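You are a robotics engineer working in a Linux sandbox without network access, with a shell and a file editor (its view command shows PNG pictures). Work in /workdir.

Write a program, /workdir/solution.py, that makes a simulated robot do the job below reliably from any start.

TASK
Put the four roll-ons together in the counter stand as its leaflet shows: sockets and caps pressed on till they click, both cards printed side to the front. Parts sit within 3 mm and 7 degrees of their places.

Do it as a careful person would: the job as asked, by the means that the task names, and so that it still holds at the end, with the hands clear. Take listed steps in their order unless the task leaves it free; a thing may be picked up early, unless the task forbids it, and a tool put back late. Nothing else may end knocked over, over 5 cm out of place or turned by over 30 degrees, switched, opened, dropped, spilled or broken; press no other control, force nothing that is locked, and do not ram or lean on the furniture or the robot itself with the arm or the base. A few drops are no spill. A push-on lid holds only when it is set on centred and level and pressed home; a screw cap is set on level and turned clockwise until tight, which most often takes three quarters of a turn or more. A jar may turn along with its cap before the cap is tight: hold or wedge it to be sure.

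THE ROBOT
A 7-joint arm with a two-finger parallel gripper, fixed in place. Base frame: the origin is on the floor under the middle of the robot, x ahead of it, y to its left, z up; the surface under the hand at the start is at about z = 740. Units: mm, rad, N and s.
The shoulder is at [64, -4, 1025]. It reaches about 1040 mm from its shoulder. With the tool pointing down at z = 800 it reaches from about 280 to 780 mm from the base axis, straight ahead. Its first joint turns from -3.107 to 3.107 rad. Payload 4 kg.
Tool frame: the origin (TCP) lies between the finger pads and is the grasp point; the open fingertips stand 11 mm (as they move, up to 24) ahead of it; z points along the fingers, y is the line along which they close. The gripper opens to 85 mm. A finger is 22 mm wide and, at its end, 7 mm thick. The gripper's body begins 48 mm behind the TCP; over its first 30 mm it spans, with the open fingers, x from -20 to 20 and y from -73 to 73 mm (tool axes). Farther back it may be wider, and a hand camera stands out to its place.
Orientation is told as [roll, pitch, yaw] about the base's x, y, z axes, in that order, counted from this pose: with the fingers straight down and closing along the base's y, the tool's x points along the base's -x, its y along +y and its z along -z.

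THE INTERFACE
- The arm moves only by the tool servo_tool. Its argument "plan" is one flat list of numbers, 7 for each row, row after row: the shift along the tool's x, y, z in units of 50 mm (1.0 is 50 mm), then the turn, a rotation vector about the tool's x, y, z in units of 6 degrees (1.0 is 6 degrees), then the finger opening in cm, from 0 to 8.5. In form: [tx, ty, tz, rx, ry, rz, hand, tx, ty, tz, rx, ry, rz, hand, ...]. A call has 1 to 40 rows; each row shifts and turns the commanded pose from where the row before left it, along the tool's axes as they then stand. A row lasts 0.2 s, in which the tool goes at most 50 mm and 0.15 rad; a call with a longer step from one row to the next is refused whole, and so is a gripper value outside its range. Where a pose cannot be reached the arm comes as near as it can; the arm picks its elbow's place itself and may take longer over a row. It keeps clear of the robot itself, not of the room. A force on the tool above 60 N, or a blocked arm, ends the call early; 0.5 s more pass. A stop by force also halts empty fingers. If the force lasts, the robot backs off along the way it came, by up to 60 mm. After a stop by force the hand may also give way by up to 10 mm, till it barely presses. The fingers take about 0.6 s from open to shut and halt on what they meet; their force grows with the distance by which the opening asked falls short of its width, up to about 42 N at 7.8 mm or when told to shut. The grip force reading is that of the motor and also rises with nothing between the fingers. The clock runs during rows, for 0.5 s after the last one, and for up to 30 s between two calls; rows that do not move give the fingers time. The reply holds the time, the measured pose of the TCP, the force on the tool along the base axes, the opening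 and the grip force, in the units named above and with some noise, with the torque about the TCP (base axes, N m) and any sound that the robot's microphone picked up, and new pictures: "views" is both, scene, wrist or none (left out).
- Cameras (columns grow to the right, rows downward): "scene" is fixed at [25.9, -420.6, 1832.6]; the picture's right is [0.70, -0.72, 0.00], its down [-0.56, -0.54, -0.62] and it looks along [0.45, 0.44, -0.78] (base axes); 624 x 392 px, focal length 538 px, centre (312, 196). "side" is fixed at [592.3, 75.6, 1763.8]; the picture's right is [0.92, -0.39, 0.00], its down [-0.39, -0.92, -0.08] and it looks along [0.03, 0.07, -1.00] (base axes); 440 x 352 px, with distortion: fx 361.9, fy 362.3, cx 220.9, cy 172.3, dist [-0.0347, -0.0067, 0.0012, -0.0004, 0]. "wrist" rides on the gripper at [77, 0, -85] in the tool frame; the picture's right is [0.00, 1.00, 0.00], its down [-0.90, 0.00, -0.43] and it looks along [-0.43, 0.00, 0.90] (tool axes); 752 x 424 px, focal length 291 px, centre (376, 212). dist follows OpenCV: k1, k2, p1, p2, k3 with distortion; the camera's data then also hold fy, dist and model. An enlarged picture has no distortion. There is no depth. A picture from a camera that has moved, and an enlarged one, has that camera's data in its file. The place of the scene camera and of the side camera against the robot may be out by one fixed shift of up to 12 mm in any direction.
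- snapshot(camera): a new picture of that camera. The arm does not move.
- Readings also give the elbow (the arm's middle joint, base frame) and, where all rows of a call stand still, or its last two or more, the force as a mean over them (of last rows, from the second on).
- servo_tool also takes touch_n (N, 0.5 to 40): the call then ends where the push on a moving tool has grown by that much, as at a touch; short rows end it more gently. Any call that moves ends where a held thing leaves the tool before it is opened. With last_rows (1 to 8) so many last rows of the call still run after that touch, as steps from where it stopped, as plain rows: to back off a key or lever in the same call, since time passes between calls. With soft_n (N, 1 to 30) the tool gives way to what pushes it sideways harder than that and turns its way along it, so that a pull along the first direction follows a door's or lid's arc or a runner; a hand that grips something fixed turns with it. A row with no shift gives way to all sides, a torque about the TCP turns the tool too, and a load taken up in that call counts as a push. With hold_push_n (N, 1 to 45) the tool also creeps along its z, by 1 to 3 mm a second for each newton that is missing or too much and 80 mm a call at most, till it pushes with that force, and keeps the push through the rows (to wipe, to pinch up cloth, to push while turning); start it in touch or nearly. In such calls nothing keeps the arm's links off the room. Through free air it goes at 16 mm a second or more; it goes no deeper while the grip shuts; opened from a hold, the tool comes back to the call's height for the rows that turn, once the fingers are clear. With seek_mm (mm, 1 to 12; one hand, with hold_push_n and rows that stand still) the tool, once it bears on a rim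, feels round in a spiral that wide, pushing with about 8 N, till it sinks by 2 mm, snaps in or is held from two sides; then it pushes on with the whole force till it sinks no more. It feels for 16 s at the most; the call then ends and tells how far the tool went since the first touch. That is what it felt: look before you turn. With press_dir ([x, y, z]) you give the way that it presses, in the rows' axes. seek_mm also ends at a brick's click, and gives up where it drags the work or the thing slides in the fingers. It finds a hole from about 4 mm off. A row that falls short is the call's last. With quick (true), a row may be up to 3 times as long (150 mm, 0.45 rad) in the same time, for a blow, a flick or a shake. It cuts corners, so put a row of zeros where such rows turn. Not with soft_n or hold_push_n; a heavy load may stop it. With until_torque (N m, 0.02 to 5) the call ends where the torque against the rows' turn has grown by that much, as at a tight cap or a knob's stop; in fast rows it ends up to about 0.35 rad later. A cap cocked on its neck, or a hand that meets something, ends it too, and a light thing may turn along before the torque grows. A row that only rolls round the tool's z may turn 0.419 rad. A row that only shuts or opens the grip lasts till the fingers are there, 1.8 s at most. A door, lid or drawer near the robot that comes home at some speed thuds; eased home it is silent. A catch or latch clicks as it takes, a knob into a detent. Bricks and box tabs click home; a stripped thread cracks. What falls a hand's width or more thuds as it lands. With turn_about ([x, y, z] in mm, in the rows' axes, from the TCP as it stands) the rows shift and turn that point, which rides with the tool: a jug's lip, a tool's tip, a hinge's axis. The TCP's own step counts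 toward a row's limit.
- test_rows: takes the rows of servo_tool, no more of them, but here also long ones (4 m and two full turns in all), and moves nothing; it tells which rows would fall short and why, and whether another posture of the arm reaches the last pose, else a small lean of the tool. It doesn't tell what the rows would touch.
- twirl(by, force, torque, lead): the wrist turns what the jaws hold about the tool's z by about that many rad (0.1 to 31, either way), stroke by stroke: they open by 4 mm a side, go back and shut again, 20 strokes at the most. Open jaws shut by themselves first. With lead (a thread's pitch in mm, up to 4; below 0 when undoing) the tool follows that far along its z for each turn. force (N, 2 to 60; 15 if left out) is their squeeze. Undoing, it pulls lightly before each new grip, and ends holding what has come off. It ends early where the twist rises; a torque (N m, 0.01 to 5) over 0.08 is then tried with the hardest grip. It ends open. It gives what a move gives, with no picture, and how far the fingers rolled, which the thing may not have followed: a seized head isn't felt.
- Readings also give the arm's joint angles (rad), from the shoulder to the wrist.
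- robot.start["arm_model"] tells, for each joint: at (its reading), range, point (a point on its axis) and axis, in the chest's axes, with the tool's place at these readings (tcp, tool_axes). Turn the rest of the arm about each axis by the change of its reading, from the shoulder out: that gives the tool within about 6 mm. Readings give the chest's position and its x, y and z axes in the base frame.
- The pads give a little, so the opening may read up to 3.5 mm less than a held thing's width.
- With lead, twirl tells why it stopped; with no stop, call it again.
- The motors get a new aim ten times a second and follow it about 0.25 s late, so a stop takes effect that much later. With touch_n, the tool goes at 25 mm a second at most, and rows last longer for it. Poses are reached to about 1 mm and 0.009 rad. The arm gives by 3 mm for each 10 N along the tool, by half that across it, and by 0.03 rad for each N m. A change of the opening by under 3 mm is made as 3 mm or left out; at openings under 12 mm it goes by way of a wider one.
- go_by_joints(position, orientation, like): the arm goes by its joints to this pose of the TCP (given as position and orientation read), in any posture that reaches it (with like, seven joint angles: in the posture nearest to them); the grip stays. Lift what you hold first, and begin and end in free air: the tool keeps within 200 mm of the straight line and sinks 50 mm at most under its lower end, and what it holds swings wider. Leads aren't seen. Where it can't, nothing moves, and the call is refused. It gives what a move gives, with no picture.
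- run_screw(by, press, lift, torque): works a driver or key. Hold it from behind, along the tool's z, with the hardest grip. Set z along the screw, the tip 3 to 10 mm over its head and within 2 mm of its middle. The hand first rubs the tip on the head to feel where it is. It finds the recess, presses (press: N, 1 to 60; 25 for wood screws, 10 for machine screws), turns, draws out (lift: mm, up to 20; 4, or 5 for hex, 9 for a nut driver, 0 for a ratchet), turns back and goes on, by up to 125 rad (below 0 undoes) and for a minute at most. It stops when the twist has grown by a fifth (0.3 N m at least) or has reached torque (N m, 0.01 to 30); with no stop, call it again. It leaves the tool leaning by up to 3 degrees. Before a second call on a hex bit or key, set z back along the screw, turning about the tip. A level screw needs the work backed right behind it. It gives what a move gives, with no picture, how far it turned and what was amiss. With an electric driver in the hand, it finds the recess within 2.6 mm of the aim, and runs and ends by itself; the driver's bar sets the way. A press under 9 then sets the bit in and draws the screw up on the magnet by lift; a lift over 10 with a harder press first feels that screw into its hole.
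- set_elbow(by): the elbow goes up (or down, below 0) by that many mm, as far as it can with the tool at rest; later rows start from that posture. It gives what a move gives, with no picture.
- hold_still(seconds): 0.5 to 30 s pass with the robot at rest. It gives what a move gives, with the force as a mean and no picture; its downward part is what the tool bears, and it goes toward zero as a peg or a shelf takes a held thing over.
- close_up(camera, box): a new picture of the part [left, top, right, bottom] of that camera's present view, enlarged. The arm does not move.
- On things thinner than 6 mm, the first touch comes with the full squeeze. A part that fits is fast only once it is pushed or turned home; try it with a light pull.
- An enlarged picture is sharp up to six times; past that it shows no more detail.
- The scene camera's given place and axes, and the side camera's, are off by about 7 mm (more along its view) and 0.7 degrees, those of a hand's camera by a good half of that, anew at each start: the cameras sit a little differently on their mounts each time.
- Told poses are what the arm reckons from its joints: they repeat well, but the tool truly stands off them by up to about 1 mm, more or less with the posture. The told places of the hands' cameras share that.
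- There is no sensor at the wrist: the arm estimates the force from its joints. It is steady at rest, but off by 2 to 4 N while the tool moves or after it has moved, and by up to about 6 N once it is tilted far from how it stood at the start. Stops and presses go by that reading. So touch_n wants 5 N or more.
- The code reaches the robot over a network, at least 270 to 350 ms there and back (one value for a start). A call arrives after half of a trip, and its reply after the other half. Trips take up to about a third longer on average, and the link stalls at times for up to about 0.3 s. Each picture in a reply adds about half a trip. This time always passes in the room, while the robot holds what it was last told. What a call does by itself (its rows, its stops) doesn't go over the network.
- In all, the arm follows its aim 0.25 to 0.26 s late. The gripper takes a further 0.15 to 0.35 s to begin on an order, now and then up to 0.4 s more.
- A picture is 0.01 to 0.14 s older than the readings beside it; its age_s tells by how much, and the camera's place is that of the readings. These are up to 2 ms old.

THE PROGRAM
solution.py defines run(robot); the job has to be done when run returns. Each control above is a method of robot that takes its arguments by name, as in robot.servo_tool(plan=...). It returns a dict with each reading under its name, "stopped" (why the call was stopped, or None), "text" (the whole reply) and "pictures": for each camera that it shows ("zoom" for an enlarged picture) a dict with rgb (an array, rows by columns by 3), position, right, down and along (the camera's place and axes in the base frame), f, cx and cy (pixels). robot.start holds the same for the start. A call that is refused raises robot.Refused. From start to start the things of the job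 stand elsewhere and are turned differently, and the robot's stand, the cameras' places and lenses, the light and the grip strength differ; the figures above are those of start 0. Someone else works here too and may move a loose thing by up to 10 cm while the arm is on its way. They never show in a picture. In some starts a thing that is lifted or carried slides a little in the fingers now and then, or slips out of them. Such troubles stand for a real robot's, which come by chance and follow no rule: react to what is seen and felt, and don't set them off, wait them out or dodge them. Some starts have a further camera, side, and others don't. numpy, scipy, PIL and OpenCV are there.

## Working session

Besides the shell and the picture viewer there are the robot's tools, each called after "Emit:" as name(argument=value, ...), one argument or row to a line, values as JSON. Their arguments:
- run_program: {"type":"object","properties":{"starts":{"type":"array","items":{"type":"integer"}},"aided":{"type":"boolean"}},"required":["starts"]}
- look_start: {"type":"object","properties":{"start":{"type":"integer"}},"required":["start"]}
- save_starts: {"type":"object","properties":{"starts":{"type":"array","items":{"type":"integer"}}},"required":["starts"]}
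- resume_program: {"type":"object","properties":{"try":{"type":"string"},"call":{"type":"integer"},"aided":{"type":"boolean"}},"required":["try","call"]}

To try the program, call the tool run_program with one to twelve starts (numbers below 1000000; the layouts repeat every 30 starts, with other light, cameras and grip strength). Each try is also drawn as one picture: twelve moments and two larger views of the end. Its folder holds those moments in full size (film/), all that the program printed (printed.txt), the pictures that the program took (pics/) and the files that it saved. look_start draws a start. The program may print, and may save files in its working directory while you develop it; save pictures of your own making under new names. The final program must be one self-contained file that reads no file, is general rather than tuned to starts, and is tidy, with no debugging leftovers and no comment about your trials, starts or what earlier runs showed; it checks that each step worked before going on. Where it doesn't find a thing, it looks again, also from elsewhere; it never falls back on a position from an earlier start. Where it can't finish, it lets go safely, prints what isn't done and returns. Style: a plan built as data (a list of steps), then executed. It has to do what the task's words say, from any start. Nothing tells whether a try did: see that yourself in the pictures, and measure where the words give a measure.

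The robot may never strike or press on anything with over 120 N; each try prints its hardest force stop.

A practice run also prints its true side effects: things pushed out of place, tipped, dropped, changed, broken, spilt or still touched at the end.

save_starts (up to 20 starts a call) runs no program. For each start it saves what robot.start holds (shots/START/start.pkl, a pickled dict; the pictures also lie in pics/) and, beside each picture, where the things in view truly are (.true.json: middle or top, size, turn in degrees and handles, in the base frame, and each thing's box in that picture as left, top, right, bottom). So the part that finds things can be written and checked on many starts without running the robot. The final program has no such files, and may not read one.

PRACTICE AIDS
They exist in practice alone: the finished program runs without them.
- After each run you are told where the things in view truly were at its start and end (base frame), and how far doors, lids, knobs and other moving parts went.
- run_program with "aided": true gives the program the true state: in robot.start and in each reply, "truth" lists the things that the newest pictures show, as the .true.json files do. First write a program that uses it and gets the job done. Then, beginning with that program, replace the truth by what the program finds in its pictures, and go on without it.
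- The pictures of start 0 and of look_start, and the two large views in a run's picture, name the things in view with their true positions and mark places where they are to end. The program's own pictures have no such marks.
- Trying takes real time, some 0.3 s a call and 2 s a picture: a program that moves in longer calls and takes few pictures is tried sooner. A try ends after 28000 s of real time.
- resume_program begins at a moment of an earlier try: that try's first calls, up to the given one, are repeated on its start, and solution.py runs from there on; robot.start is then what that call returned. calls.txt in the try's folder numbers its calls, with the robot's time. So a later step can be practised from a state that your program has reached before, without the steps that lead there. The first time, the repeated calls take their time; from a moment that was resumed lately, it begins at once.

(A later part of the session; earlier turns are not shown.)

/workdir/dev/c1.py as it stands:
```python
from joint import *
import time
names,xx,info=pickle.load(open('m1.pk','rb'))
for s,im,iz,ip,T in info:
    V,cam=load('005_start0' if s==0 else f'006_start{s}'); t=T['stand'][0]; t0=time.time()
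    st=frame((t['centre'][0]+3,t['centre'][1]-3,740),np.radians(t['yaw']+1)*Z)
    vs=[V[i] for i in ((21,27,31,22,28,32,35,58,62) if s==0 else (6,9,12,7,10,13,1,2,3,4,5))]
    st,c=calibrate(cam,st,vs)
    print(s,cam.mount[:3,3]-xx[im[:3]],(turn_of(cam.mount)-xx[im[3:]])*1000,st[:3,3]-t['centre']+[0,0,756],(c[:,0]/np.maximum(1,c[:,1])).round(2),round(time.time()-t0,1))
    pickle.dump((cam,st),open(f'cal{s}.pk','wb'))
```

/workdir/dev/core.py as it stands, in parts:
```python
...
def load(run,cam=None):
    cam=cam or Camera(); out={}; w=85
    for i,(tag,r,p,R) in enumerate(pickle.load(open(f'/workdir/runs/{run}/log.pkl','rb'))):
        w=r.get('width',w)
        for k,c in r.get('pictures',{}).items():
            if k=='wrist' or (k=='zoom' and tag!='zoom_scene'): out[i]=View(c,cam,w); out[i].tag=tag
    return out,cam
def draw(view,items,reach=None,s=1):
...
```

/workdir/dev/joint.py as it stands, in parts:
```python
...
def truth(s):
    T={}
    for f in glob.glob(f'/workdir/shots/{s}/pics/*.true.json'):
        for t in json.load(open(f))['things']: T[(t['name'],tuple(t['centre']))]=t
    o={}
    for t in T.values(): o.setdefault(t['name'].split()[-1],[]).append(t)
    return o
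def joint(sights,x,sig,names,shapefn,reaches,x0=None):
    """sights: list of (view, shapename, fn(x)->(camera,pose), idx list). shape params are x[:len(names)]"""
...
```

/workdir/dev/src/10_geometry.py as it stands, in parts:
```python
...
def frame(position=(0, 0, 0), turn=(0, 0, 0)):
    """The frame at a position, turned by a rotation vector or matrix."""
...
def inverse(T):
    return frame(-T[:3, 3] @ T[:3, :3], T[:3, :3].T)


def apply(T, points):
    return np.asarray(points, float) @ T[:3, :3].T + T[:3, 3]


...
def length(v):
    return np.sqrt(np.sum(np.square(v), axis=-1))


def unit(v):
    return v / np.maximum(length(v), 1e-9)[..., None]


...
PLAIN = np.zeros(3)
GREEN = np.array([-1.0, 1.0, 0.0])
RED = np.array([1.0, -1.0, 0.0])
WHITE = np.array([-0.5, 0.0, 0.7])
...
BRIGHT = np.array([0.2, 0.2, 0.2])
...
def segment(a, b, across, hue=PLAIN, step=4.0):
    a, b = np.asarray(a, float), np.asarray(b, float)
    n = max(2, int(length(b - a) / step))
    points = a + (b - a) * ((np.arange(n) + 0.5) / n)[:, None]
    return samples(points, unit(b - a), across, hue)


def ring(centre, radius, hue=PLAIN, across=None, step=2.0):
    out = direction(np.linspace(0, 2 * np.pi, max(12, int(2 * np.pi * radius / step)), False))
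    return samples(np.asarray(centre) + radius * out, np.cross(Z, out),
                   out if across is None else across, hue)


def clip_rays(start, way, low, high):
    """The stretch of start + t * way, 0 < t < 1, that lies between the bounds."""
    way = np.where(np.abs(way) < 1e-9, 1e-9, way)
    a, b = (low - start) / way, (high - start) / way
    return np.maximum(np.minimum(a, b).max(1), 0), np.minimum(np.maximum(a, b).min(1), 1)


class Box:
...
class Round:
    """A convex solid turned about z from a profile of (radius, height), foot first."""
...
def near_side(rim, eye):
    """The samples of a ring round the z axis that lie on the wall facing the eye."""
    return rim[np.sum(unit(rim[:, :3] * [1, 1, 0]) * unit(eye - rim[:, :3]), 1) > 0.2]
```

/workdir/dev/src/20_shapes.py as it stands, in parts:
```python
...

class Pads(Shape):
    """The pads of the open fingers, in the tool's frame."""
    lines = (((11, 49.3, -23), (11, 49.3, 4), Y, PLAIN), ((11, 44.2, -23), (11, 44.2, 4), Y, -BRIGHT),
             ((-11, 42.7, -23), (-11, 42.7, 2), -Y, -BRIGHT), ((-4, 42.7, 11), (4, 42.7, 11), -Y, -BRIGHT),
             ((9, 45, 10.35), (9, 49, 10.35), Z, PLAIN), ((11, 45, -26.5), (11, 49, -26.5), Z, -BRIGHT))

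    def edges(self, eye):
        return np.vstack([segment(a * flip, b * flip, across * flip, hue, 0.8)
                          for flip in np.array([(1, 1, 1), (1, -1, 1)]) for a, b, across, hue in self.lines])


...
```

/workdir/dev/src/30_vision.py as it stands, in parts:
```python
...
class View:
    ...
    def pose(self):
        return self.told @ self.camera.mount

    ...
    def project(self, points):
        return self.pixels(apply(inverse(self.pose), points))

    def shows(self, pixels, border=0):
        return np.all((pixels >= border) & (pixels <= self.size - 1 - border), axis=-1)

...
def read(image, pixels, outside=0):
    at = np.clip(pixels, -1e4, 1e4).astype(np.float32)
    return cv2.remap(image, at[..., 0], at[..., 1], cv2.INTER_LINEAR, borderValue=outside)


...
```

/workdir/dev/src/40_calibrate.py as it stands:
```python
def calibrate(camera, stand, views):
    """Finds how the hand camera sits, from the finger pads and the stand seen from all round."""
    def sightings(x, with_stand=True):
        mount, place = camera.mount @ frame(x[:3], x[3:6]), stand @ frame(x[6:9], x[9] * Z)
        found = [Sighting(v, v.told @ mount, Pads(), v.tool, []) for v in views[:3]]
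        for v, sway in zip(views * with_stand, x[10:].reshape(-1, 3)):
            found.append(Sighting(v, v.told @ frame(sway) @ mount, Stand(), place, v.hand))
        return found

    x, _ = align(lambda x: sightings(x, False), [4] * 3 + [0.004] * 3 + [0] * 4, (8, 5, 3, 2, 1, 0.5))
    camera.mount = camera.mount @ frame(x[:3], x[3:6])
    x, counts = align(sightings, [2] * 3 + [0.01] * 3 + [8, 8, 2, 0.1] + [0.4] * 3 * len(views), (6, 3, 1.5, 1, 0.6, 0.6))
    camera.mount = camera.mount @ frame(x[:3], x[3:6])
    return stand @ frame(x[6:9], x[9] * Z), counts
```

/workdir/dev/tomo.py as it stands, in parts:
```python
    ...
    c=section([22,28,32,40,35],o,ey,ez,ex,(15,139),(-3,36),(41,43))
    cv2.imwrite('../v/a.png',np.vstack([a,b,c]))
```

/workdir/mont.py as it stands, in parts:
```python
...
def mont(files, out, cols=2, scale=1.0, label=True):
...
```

```bash
cd /workdir/dev; cat > m2.py <<'E'
from joint import *
G=dict(ba_r=12.5,ba_z=12.5,ca_r0=18.5,ca_r1=18.5,ca_z1=37,ca_r2=17.3,ca_z2=40,ca_z0=0,
 so_r0=13,so_z0=6,so_r1=15.5,so_z1=9,so_r2=15.5,so_z2=16,so_ro=14.3,so_ri=13.2,so_h=20,
 bo_r=18.3,bo_w0=19,bo_w1=37,bo_g0=15,bo_g1=41,bo_ro=14.5,bo_h=63.5,bo_n0=55,bo_rb=18)
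def shapes(g):
    class Ba(Shape):
        def edges(s,eye):
            c=g['ba_z']*Z; r=g['ba_r']; d=length(eye-c); w=(eye-c)/d; u=unit(np.cross(w,X+.1*Y)); R=np.array([u,np.cross(w,u),w])
            e=ring(r*r/d*Z,r*np.sqrt(1-(r/d)**2),WHITE,step=1.53); e[:,:9]=(e[:,:9].reshape(-1,3,3)@R).reshape(-1,9); e[:,:3]+=c; return e
    class Ca(Shape):
        def edges(s,eye): return Round([(g['ca_r0'],g['ca_z0']),(g['ca_r1'],g['ca_z1']),(g['ca_r2'],g['ca_z2'])]).edges(eye,RED,step=1.53)
    class So(Shape):
        def edges(s,eye):
            return np.vstack([Round([(g['so_r0'],g['so_z0']),(g['so_r1'],g['so_z1']),(g['so_r2'],g['so_z2']),(g['so_ro'],g['so_h'])]).edges(eye,WHITE,(False,False),step=1.53),
              ring(g['so_h']*Z,g['so_ro'],BRIGHT,step=1.53),ring(g['so_h']*Z,g['so_ri'],-BRIGHT,step=1.53)])
    class Bo(Shape):
        def edges(s,eye):
            r=g['bo_r']
            return np.vstack([near_side(ring(g['bo_w0']*Z,r,BRIGHT,-Z,1.53),eye),near_side(ring(g['bo_w1']*Z,r,BRIGHT,Z,1.53),eye),
              near_side(ring(g['bo_g0']*Z,r,GREEN,-Z,1.53),eye),near_side(ring(g['bo_g1']*Z,r,GREEN,Z,1.53),eye),
              Round([(r,g['bo_g0']),(r,g['bo_g1'])]).edges(eye,PLAIN,(False,False),1.53),
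              Round([(g['bo_ro'],g['bo_n0']),(g['bo_ro'],g['bo_h'])]).edges(eye,-BRIGHT,(False,True),1.53)])
    return dict(ball=Ba(),cap=Ca(),socket=So(),bottle=Bo())
names=list(G); x=list(G.values()); sig=[1.5]*len(x); sights=[]
def new(vals,s):
    i=list(range(len(x),len(x)+len(vals))); x.extend(vals); sig.extend(s); return i
cam,st=pickle.load(open('cal0.pk','rb')); T=truth(0)
V=list(load('005_start0',cam)[0].values())[1:]+list(load('004_start0',cam)[0].values())[1:]
V=[v for v in V if v.size[0]==752]
objs=[(nm,new(t['centre'][:2],[1,1]),np.array(t['centre'])) for nm in('ball','cap','socket','bottle') for t in T[nm]]
last=None
for v in V:
    if last is None or np.abs(v.told[:3,3]-last).max()>1: iv=new([0]*3,[.3]*3); last=v.told[:3,3]
    for nm,io,c in objs:
        q=apply(inverse(v.pose),c)
        if q[2]>50 and v.shows(v.project(c),20) and v.f/q[2]>1.5:
            sights.append((v,nm,lambda x,v=v,iv=iv,io=io:(frame(x[iv])@v.pose,frame((*x[io],739.5))),iv+io))
x=np.array(x,float); sig=np.array(sig); x0=x.copy()
x=joint(sights,x,sig,names,shapes,(3,2,1.5,1,.7,.5,.5),x0); S=shapes(dict(zip(names,x)))
ims=[]
for nm in S:
    ss=sorted([s for s in sights if s[1]==nm],key=lambda s:-s[0].f/apply(inverse(s[0].pose),s[2](x)[1][:3,3])[2])[:4 if nm in('socket','bottle') else 2]
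    for v,_,fn,_ in ss:
        c,p=fn(x); p=v.pose@inverse(c)@p; im=draw(v,[(S[nm],p)],.7); u=int(np.clip(v.project(p[:3,3]+15*Z)[0],190,562)); ims.append(im[:,u-190:u+190])
mont(ims,'../v/a.png',4,1)
E
python3 m2.py
```

```text
3 {'ball': 0.404, 'bottle': 1.335, 'socket': 0.496, 'cap': 0.498}
2 {'ball': 0.079, 'bottle': 0.303, 'socket': 0.096, 'cap': 0.123}
1.5 {'ball': 0.053, 'bottle': 0.159, 'socket': 0.074, 'cap': 0.064}
1 {'ball': 0.041, 'bottle': 0.112, 'socket': 0.068, 'cap': 0.057}
0.7 {'ball': 0.035, 'bottle': 0.094, 'socket': 0.062, 'cap': 0.061}
0.5 {'ball': 0.03, 'bottle': 0.083, 'socket': 0.05, 'cap': 0.049}
0.5 {'ball': 0.029, 'bottle': 0.079, 'socket': 0.04, 'cap': 0.048}
ba_r=12.49(0.02)  ba_z=12.09(0.24)  ca_r0=18.20(0.08)  ca_r1=18.19(0.08)  ca_z1=35.10(0.64)  ca_r2=17.30(0.10)  ca_z2=39.02(0.46)  ca_z0=1.16(0.60)  so_r0=13.60(0.94)  so_z0=5.55(1.20)  so_r1=15.31(0.04)  so_z1=8.09(0.15)  so_r2=15.30(0.04)  so_z2=18.45(0.19)  so_ro=14.40(0.02)  so_ri=13.31(0.02)  so_h=20.12(0.10)  bo_r=18.62(0.02)  bo_w0=22.80(0.13)  bo_w1=37.74(0.14)  bo_g0=18.85(0.13)  bo_g1=39.36(0.14)  bo_ro=13.48(0.03)  bo_h=63.99(0.13)  bo_n0=55.00(1.50)  bo_rb=18.00(1.50)
```

View /workdir/v/a.png

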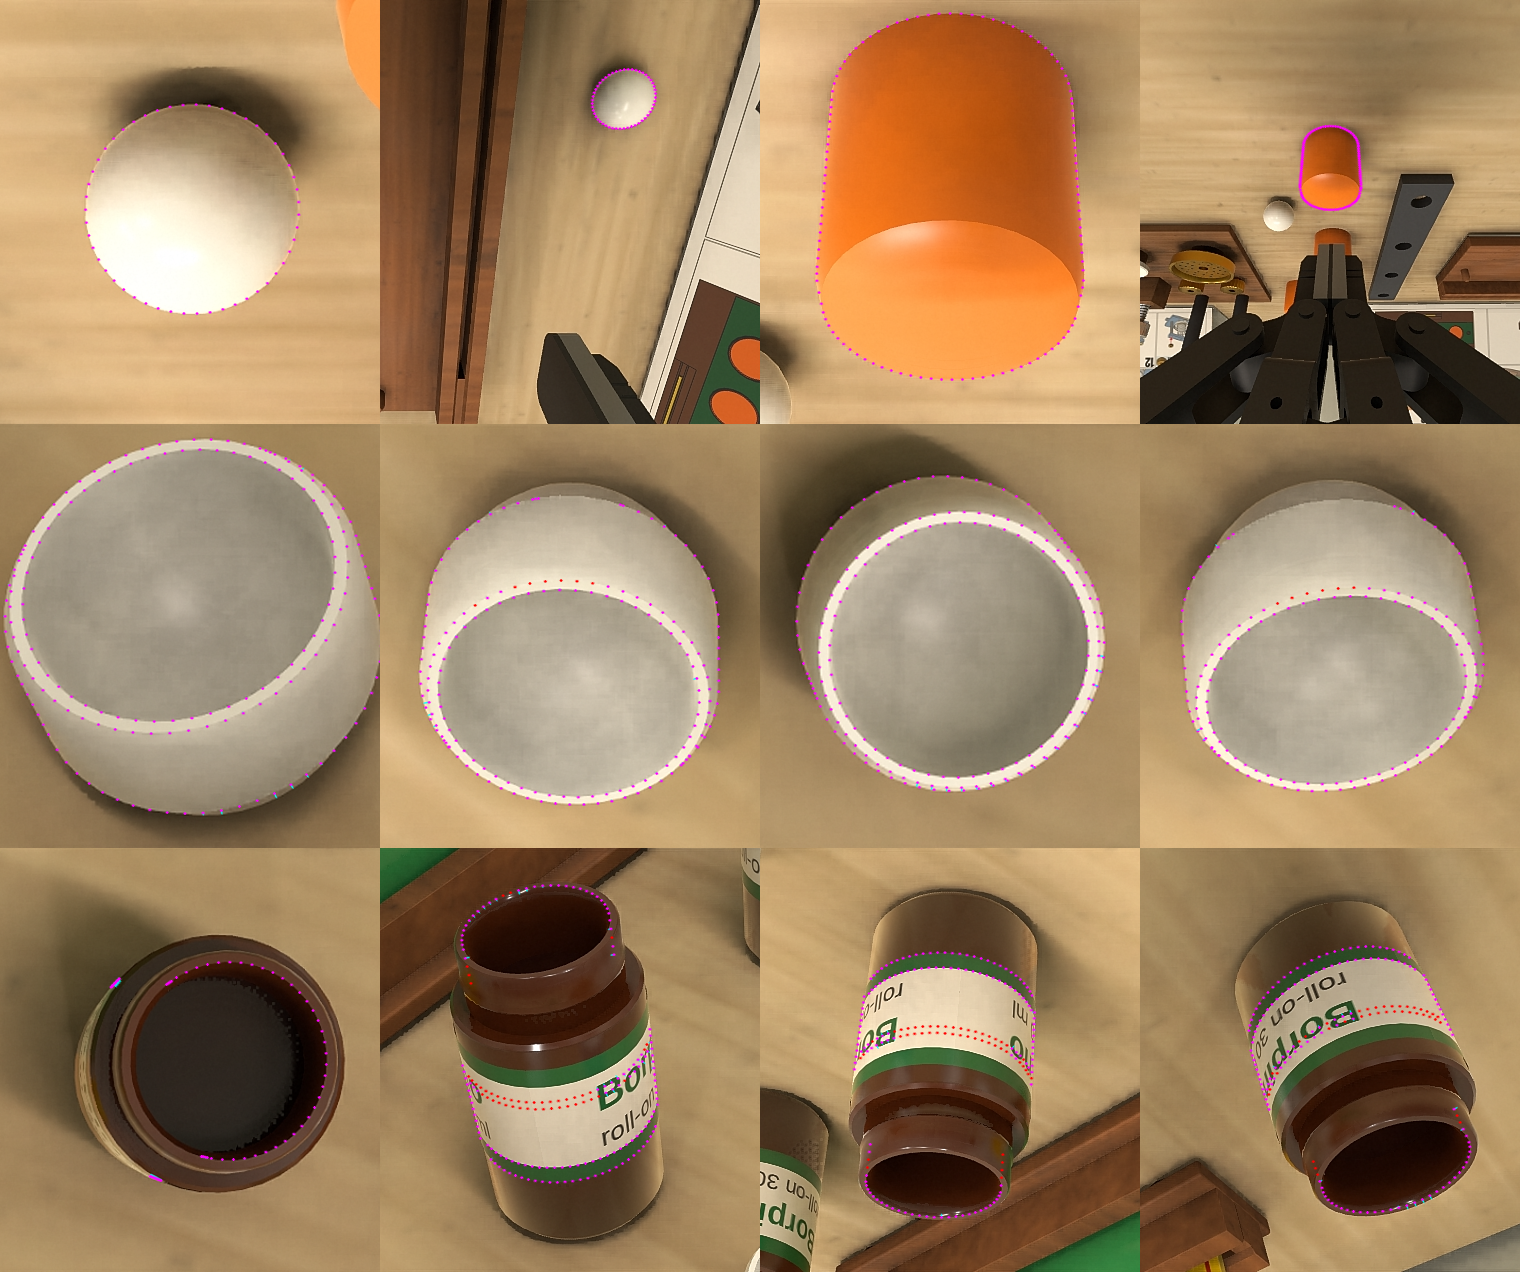

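```bash
cd /workdir/dev; python3 - <<'E'
s=open('m2.py').read()
s=s.replace("bo_r=18.3,bo_w0=19,bo_w1=37,bo_g0=15,bo_g1=41,bo_ro=14.5,bo_h=63.5,bo_n0=55,bo_rb=18)","""bo_r=18.6,bo_w0=22.8,bo_w1=43,bo_g0=18.8,bo_g1=47,bo_ro=15.2,bo_h=63.5,bo_n0=57,bo_rb=18.3,bo_ri=13.4,bo_hi=64,bo_sh=50,bo_f=1,bo_rf=18,
 he_w=90,he_h=125,he_t=1.5,he_cx=-60,he_cz=90,he_r=19,he_r2=7.5,ti_w=30,ti_h=40,ti_t=1.5,ti_fx=26,ti_fz=36,ra_l=135,ra_w=11,ra_h=30,ra_bw=20,ra_bh=8,ra_bl=135)""")
s=s.replace("Round([(g['bo_ro'],g['bo_n0']),(g['bo_ro'],g['bo_h'])]).edges(eye,-BRIGHT,(False,True),1.53)])",
"""Round([(g['bo_ro'],g['bo_n0']),(g['bo_ro'],g['bo_h'])]).edges(eye,-BRIGHT,(False,True),1.53),ring(g['bo_hi']*Z,g['bo_ri'],-BRIGHT,step=1.53),
              near_side(ring(g['bo_f']*Z,g['bo_rf'],PLAIN,-Z,1.53),eye)])
    def upright(e):
        e=e.copy(); e[:,:9]=(e[:,:9].reshape(-1,3,3)@frame(turn=np.pi/2*X)[:3,:3].T).reshape(-1,9); return e
    class He(Shape):
        def edges(s,eye):
            e=Box((-g['he_w'],g['he_w']),(-g['he_t'],g['he_t']),(0,g['he_h'])).edges(eye,GREEN,step=1.93)
            c=(g['he_cx'],g['he_cz'],g['he_t'])
            return np.vstack([e[e[:,2]>30],upright(ring(c,g['he_r'],BRIGHT)),upright(ring(c,g['he_r2'],RED))])
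    class Ti(Shape):
        def edges(s,eye):
            e=Box((-g['ti_w'],g['ti_w']),(-g['ti_t'],g['ti_t']),(0,g['ti_h'])).edges(eye,YELLOW,step=.93); y=-g['ti_t']
            return np.vstack([e[e[:,2]>24],segment((-24,y,g['ti_fz']),(24,y,g['ti_fz']),Z,RED)]+[segment((sg*g['ti_fx'],y,25),(sg*g['ti_fx'],y,34),sg*X,RED,.93) for sg in(-1,1)])""")
s=s.replace("bottle=Bo())","bottle=Bo(),header=He(),ticket=Ti())")
s=s.replace("last=None\n","""last=None
cards=[('header',new([678,467+2,747.5,np.radians(2),0],[2,2,.3,.01,.03]),np.array([678,467,810])),('ticket',new([544,460,747.5,np.radians(2),0],[2,2,.3,.01,.03]),np.array([544,460,768]))]
""")
s=s.replace("x=np.array(x,float); sig","""    for nm,io,c in cards:
        q=apply(inverse(v.pose),c)
        if q[2]>50 and v.shows(v.project(c),5) and v.f/q[2]>.7:
            sights.append((v,nm,lambda x,v=v,iv=iv,io=io:(frame(x[iv])@v.pose,frame(x[io[:3]],x[io[3]]*Z)@frame(turn=x[io[4]]*X)),iv+io))
x=np.array(x,float); sig""")
s=s.replace("(3,2,1.5,1,.7,.5,.5),x0);","(5,3,2,1.5,1,.7,.5,.5),x0); print([x[c[1]] for c in cards]);")
s=s.replace("for nm in S:","for nm in ('bottle','header','ticket'):").replace("4 if nm in('socket','bottle') else 2","4 if nm in('socket','bottle') else 2").replace("p[:3,3]+15*Z","p[:3,3]+(80 if nm=='header' else 25)*Z")
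s=s.replace("ca_r0=18.5,ca_r1=18.5,ca_z1=37,ca_r2=17.3,ca_z2=40,ca_z0=0","ca_r0=18.2,ca_r1=18.2,ca_z1=36,ca_r2=17.3,ca_z2=39.5,ca_z0=0").replace("def edges(s,eye): return Round([(g['ca_r0'],g['ca_z0']),(g['ca_r1'],g['ca_z1']),(g['ca_r2'],g['ca_z2'])]).edges(eye,RED,step=1.53)","def edges(s,eye): return np.vstack([near_side(ring(g['ca_z2']*Z,g['ca_r2'],PLAIN,step=1.53),eye),Round([(g['ca_r0'],g['ca_z0']),(g['ca_r1'],g['ca_z1']),(g['ca_r2'],g['ca_z2'])]).edges(eye,RED,step=1.53)])")
open('m2.py','w').write(s)
E
python3 m2.py | tail -3
```

```text
0.5 {'header': 0.244, 'socket': 0.059, 'ball': 0.027, 'bottle': 0.056, 'cap': 0.041, 'ticket': 0.261}
ba_r=12.49(0.02)  ba_z=12.02(0.23)  ca_r0=18.20(0.07)  ca_r1=18.22(0.08)  ca_z1=34.69(0.66)  ca_r2=17.33(0.06)  ca_z2=38.89(0.46)  ca_z0=1.04(0.58)  so_r0=13.60(0.93)  so_z0=5.57(1.21)  so_r1=15.35(0.04)  so_z1=7.90(0.16)  so_r2=15.32(0.05)  so_z2=18.09(0.22)  so_ro=14.44(0.02)  so_ri=13.32(0.02)  so_h=19.93(0.11)  bo_r=18.64(0.02)  bo_w0=22.73(0.12)  bo_w1=42.81(0.12)  bo_g0=18.78(0.12)  bo_g1=46.82(0.12)  bo_ro=14.99(0.03)  bo_h=63.55(0.12)  bo_n0=57.00(1.50)  bo_rb=18.30(1.50)  bo_ri=13.50(0.02)  bo_hi=63.92(0.11)  bo_sh=50.00(1.50)  bo_f=0.10(0.14)  bo_rf=18.00(1.50)  he_w=89.17(0.08)  he_h=124.70(0.31)  he_t=1.02(0.04)  he_cx=-64.39(0.08)  he_cz=99.67(0.31)  he_r=16.33(0.12)  he_r2=6.22(0.04)  ti_w=29.92(0.03)  ti_h=40.00(0.31)  ti_t=1.23(0.05)  ti_fx=27.55(0.05)  ti_fz=38.29(0.32)  ra_l=135.00(1.50)  ra_w=11.00(1.50)  ra_h=30.00(1.50)  ra_bw=20.00(1.50)  ra_bh=8.00(1.50)  ra_bl=135.00(1.50)
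[array([677.058, 462.338, 747.884,   0.038,  -0.056]), array([543.322, 458.989, 747.592,   0.029,  -0.012])]
```

View /workdir/v/a.png

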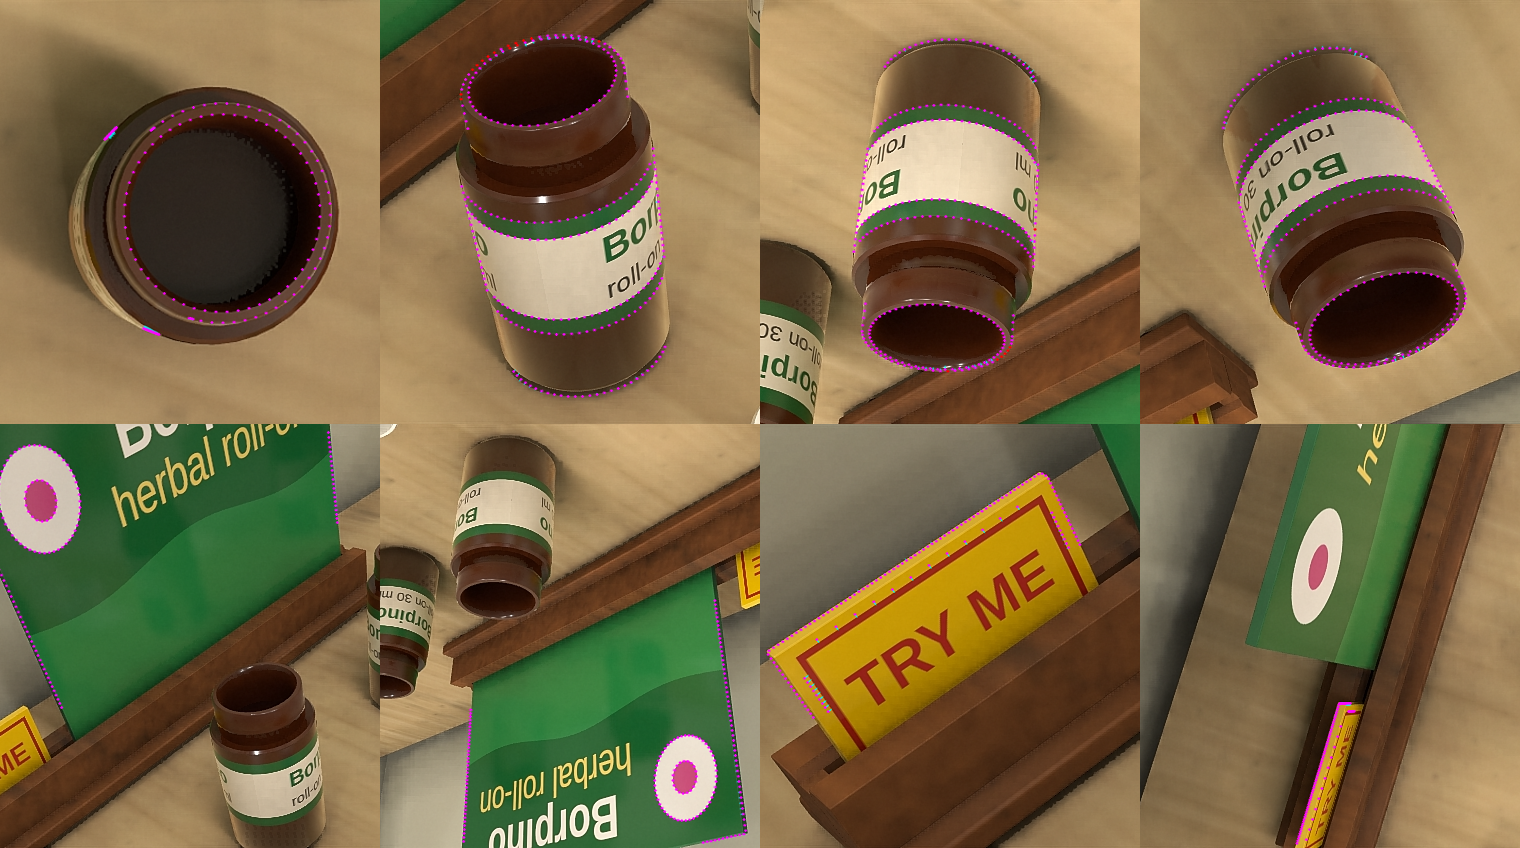

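```bash
cd /workdir/dev
python3 - <<'E'
s=open('src/20_shapes.py').read()
a=s.index('class Pads')
s=s[:a]+'''class Bottle(Shape):
    height, radius = 64.0, 18.6
    label, neck = Round([(radius, 18.8), (radius, 46.8)]), Round([(15, 57), (15, 63.6)])
    solids = (Round([(radius, 0), (radius, 52)]), Round([(15, 52), (15, height)]))

    def edges(self, eye):
        bands = [near_side(ring(z * Z, self.radius, hue, way * Z, 1.5), eye)
                 for z, hue, way in ((18.8, GREEN, -1), (22.8, BRIGHT, -1), (42.8, BRIGHT, 1), (46.8, GREEN, 1))]
        return np.vstack(bands + [self.label.edges(eye, PLAIN, (False, False)), ring(63.9 * Z, 13.5, -BRIGHT),
                                  self.neck.edges(eye, -BRIGHT, (False, True))])


class Socket(Shape):
    height, radius = 20.0, 15.35
    cup = Round([(13.6, 5.6), (radius, 8), (radius, 18.2), (14.42, height)])
    solids = (cup, Round([(13, 0), (13, 6)]))

    def edges(self, eye):
        return np.vstack([self.cup.edges(eye, WHITE, (False, False), 1.5), ring(self.height * Z, 14.42, BRIGHT, step=1.5),
                          ring(self.height * Z, 13.32, -BRIGHT, step=1.5)])


class Ball(Shape):
    height, radius = 25.0, 12.5
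    solids = (Round([(radius, 0), (radius, height)]),)

    def edges(self, eye):
        middle = self.radius * Z
        away, w = length(eye - middle), unit(eye - middle)
        u = unit(np.cross(w, X + 0.1 * Y))
        outline = ring(self.radius ** 2 / away * Z, self.radius * np.sqrt(1 - (self.radius / away) ** 2), WHITE, step=1.0)
        return carried(outline, frame(middle, np.array([u, np.cross(w, u), w]).T))


class Cap(Shape):
    height, radius = 39.5, 18.2
    solids = (Round([(radius, 0.6), (radius, 35.3), (17.33, height)]),)

    def edges(self, eye):
        return np.vstack([self.solids[0].edges(eye, RED, step=1.5), near_side(ring(self.height * Z, 17.33, step=1.5), eye)])


class Card(Shape):
    """Upright, x along its foot and the print facing -y."""

    def __init__(self, half, height, hue):
        self.half, self.height, self.hue = half, height, hue
        self.solids = (Box((-half, half), (-1.4, 1.4), (0, height)),)

    def edges(self, eye):
        return self.solids[0].edges(eye, self.hue, step=self.half / 30)


'''+s[a:]
open('src/20_shapes.py','w').write(s)
s=open('src/10_geometry.py').read()
s=s.replace('''def clip_rays(''','''def carried(edges, T):
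    turned = (edges[:, :9].reshape(-1, 3, 3) @ T[:3, :3].T).reshape(-1, 9)
    return np.hstack([turned[:, :3] + T[:3, 3], turned[:, 3:], edges[:, 9:]])


def clip_rays(''')
open('src/10_geometry.py','w').write(s)
E
cat > src/50_detect.py <<'E'
# ---------------------------------------------------------------- finding things by colour

def table_colour(rgb):
    """The commonest light tan in a picture."""
    pixels = rgb[::3, ::3].reshape(-1, 3).astype(float)
    pixels = pixels[pixels.min(1) > 40]
    tints = np.log(pixels[:, [0, 2]] / pixels[:, 1:2])
    tint = np.array([0.19, -0.35])
    for width in (0.2, 0.12, 0.08, 0.05, 0.05):
        near = length((tints - tint) * [1.5, 1]) < width
        tint = np.median(tints[near], axis=0) if near.any() else tint
    return np.median(pixels[near], axis=0)


def paints(view):
    """A mask for each paint that occurs on the table."""
    colours = view.colours
    light = colours.mean(2) + 0.02
    red = (colours[..., 0] - colours[..., 1]) / light
    blue = (colours[..., 2] - colours[..., :2].mean(2)) / light
    table = (np.abs(red) < 0.11) & (np.abs(blue) < 0.17) & (light > 0.35)
    light = light / (np.median(light[table]) if table.mean() > 0.05 else 1)
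    orange = (red > 0.25) & (blue < -0.3) & (colours[..., 0] > 0.85) & (red - blue > 1.1)
    return {'table': table,
            'white': (blue > 0.17) & (light > 0.7) & (np.abs(red) < 0.2),
            'orange': orange,
            'wood': (red > 0.2) & (light > 0.2) & (light < 0.85) & ~orange,
            'green': (red < -0.3) & (light > 0.12),
            'yellow': (blue < -0.6) & (np.abs(red) < 0.35) & (light > 0.4),
            'grey': (blue > 0.3) & (light < 0.7) & (light > 0.2) & (red > -0.3),
            'dark': (light < 0.36) & (red > -0.25)}
E
cat > c2.py <<'E'
from core import *
ims=[]
COL=dict(table=(120,170,200),wood=(20,60,130),grey=(140,100,100),dark=(0,0,0),white=(255,255,255),orange=(0,120,255),green=(0,160,0),yellow=(0,255,255))
for s,i in ((31,4),(33,3),(35,4),(37,4),(38,3),(39,4)):
    cam,st=pickle.load(open(f'cal{s}.pk','rb')); V,_=load(f'006_start{s}',cam); cam.table_colour=table_colour(V[1].rgb); print(cam.table_colour)
    m=paints(V[i]); im=np.zeros_like(V[i].rgb); im[:]=(255,0,255)
    for k,c in COL.items(): im[m[k]]=c
    ims+=[im] if s in (31,33,35,38) else [V[i].rgb[...,::-1].copy(),im]
mont(ims,'../v/a.png',2,1)
E
python3 c2.py
```

```text
[182. 157. 119.]
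[155. 135.  94.]
[180. 160. 129.]
[172. 151. 109.]
[214. 188. 145.]
[178. 151. 109.]
```

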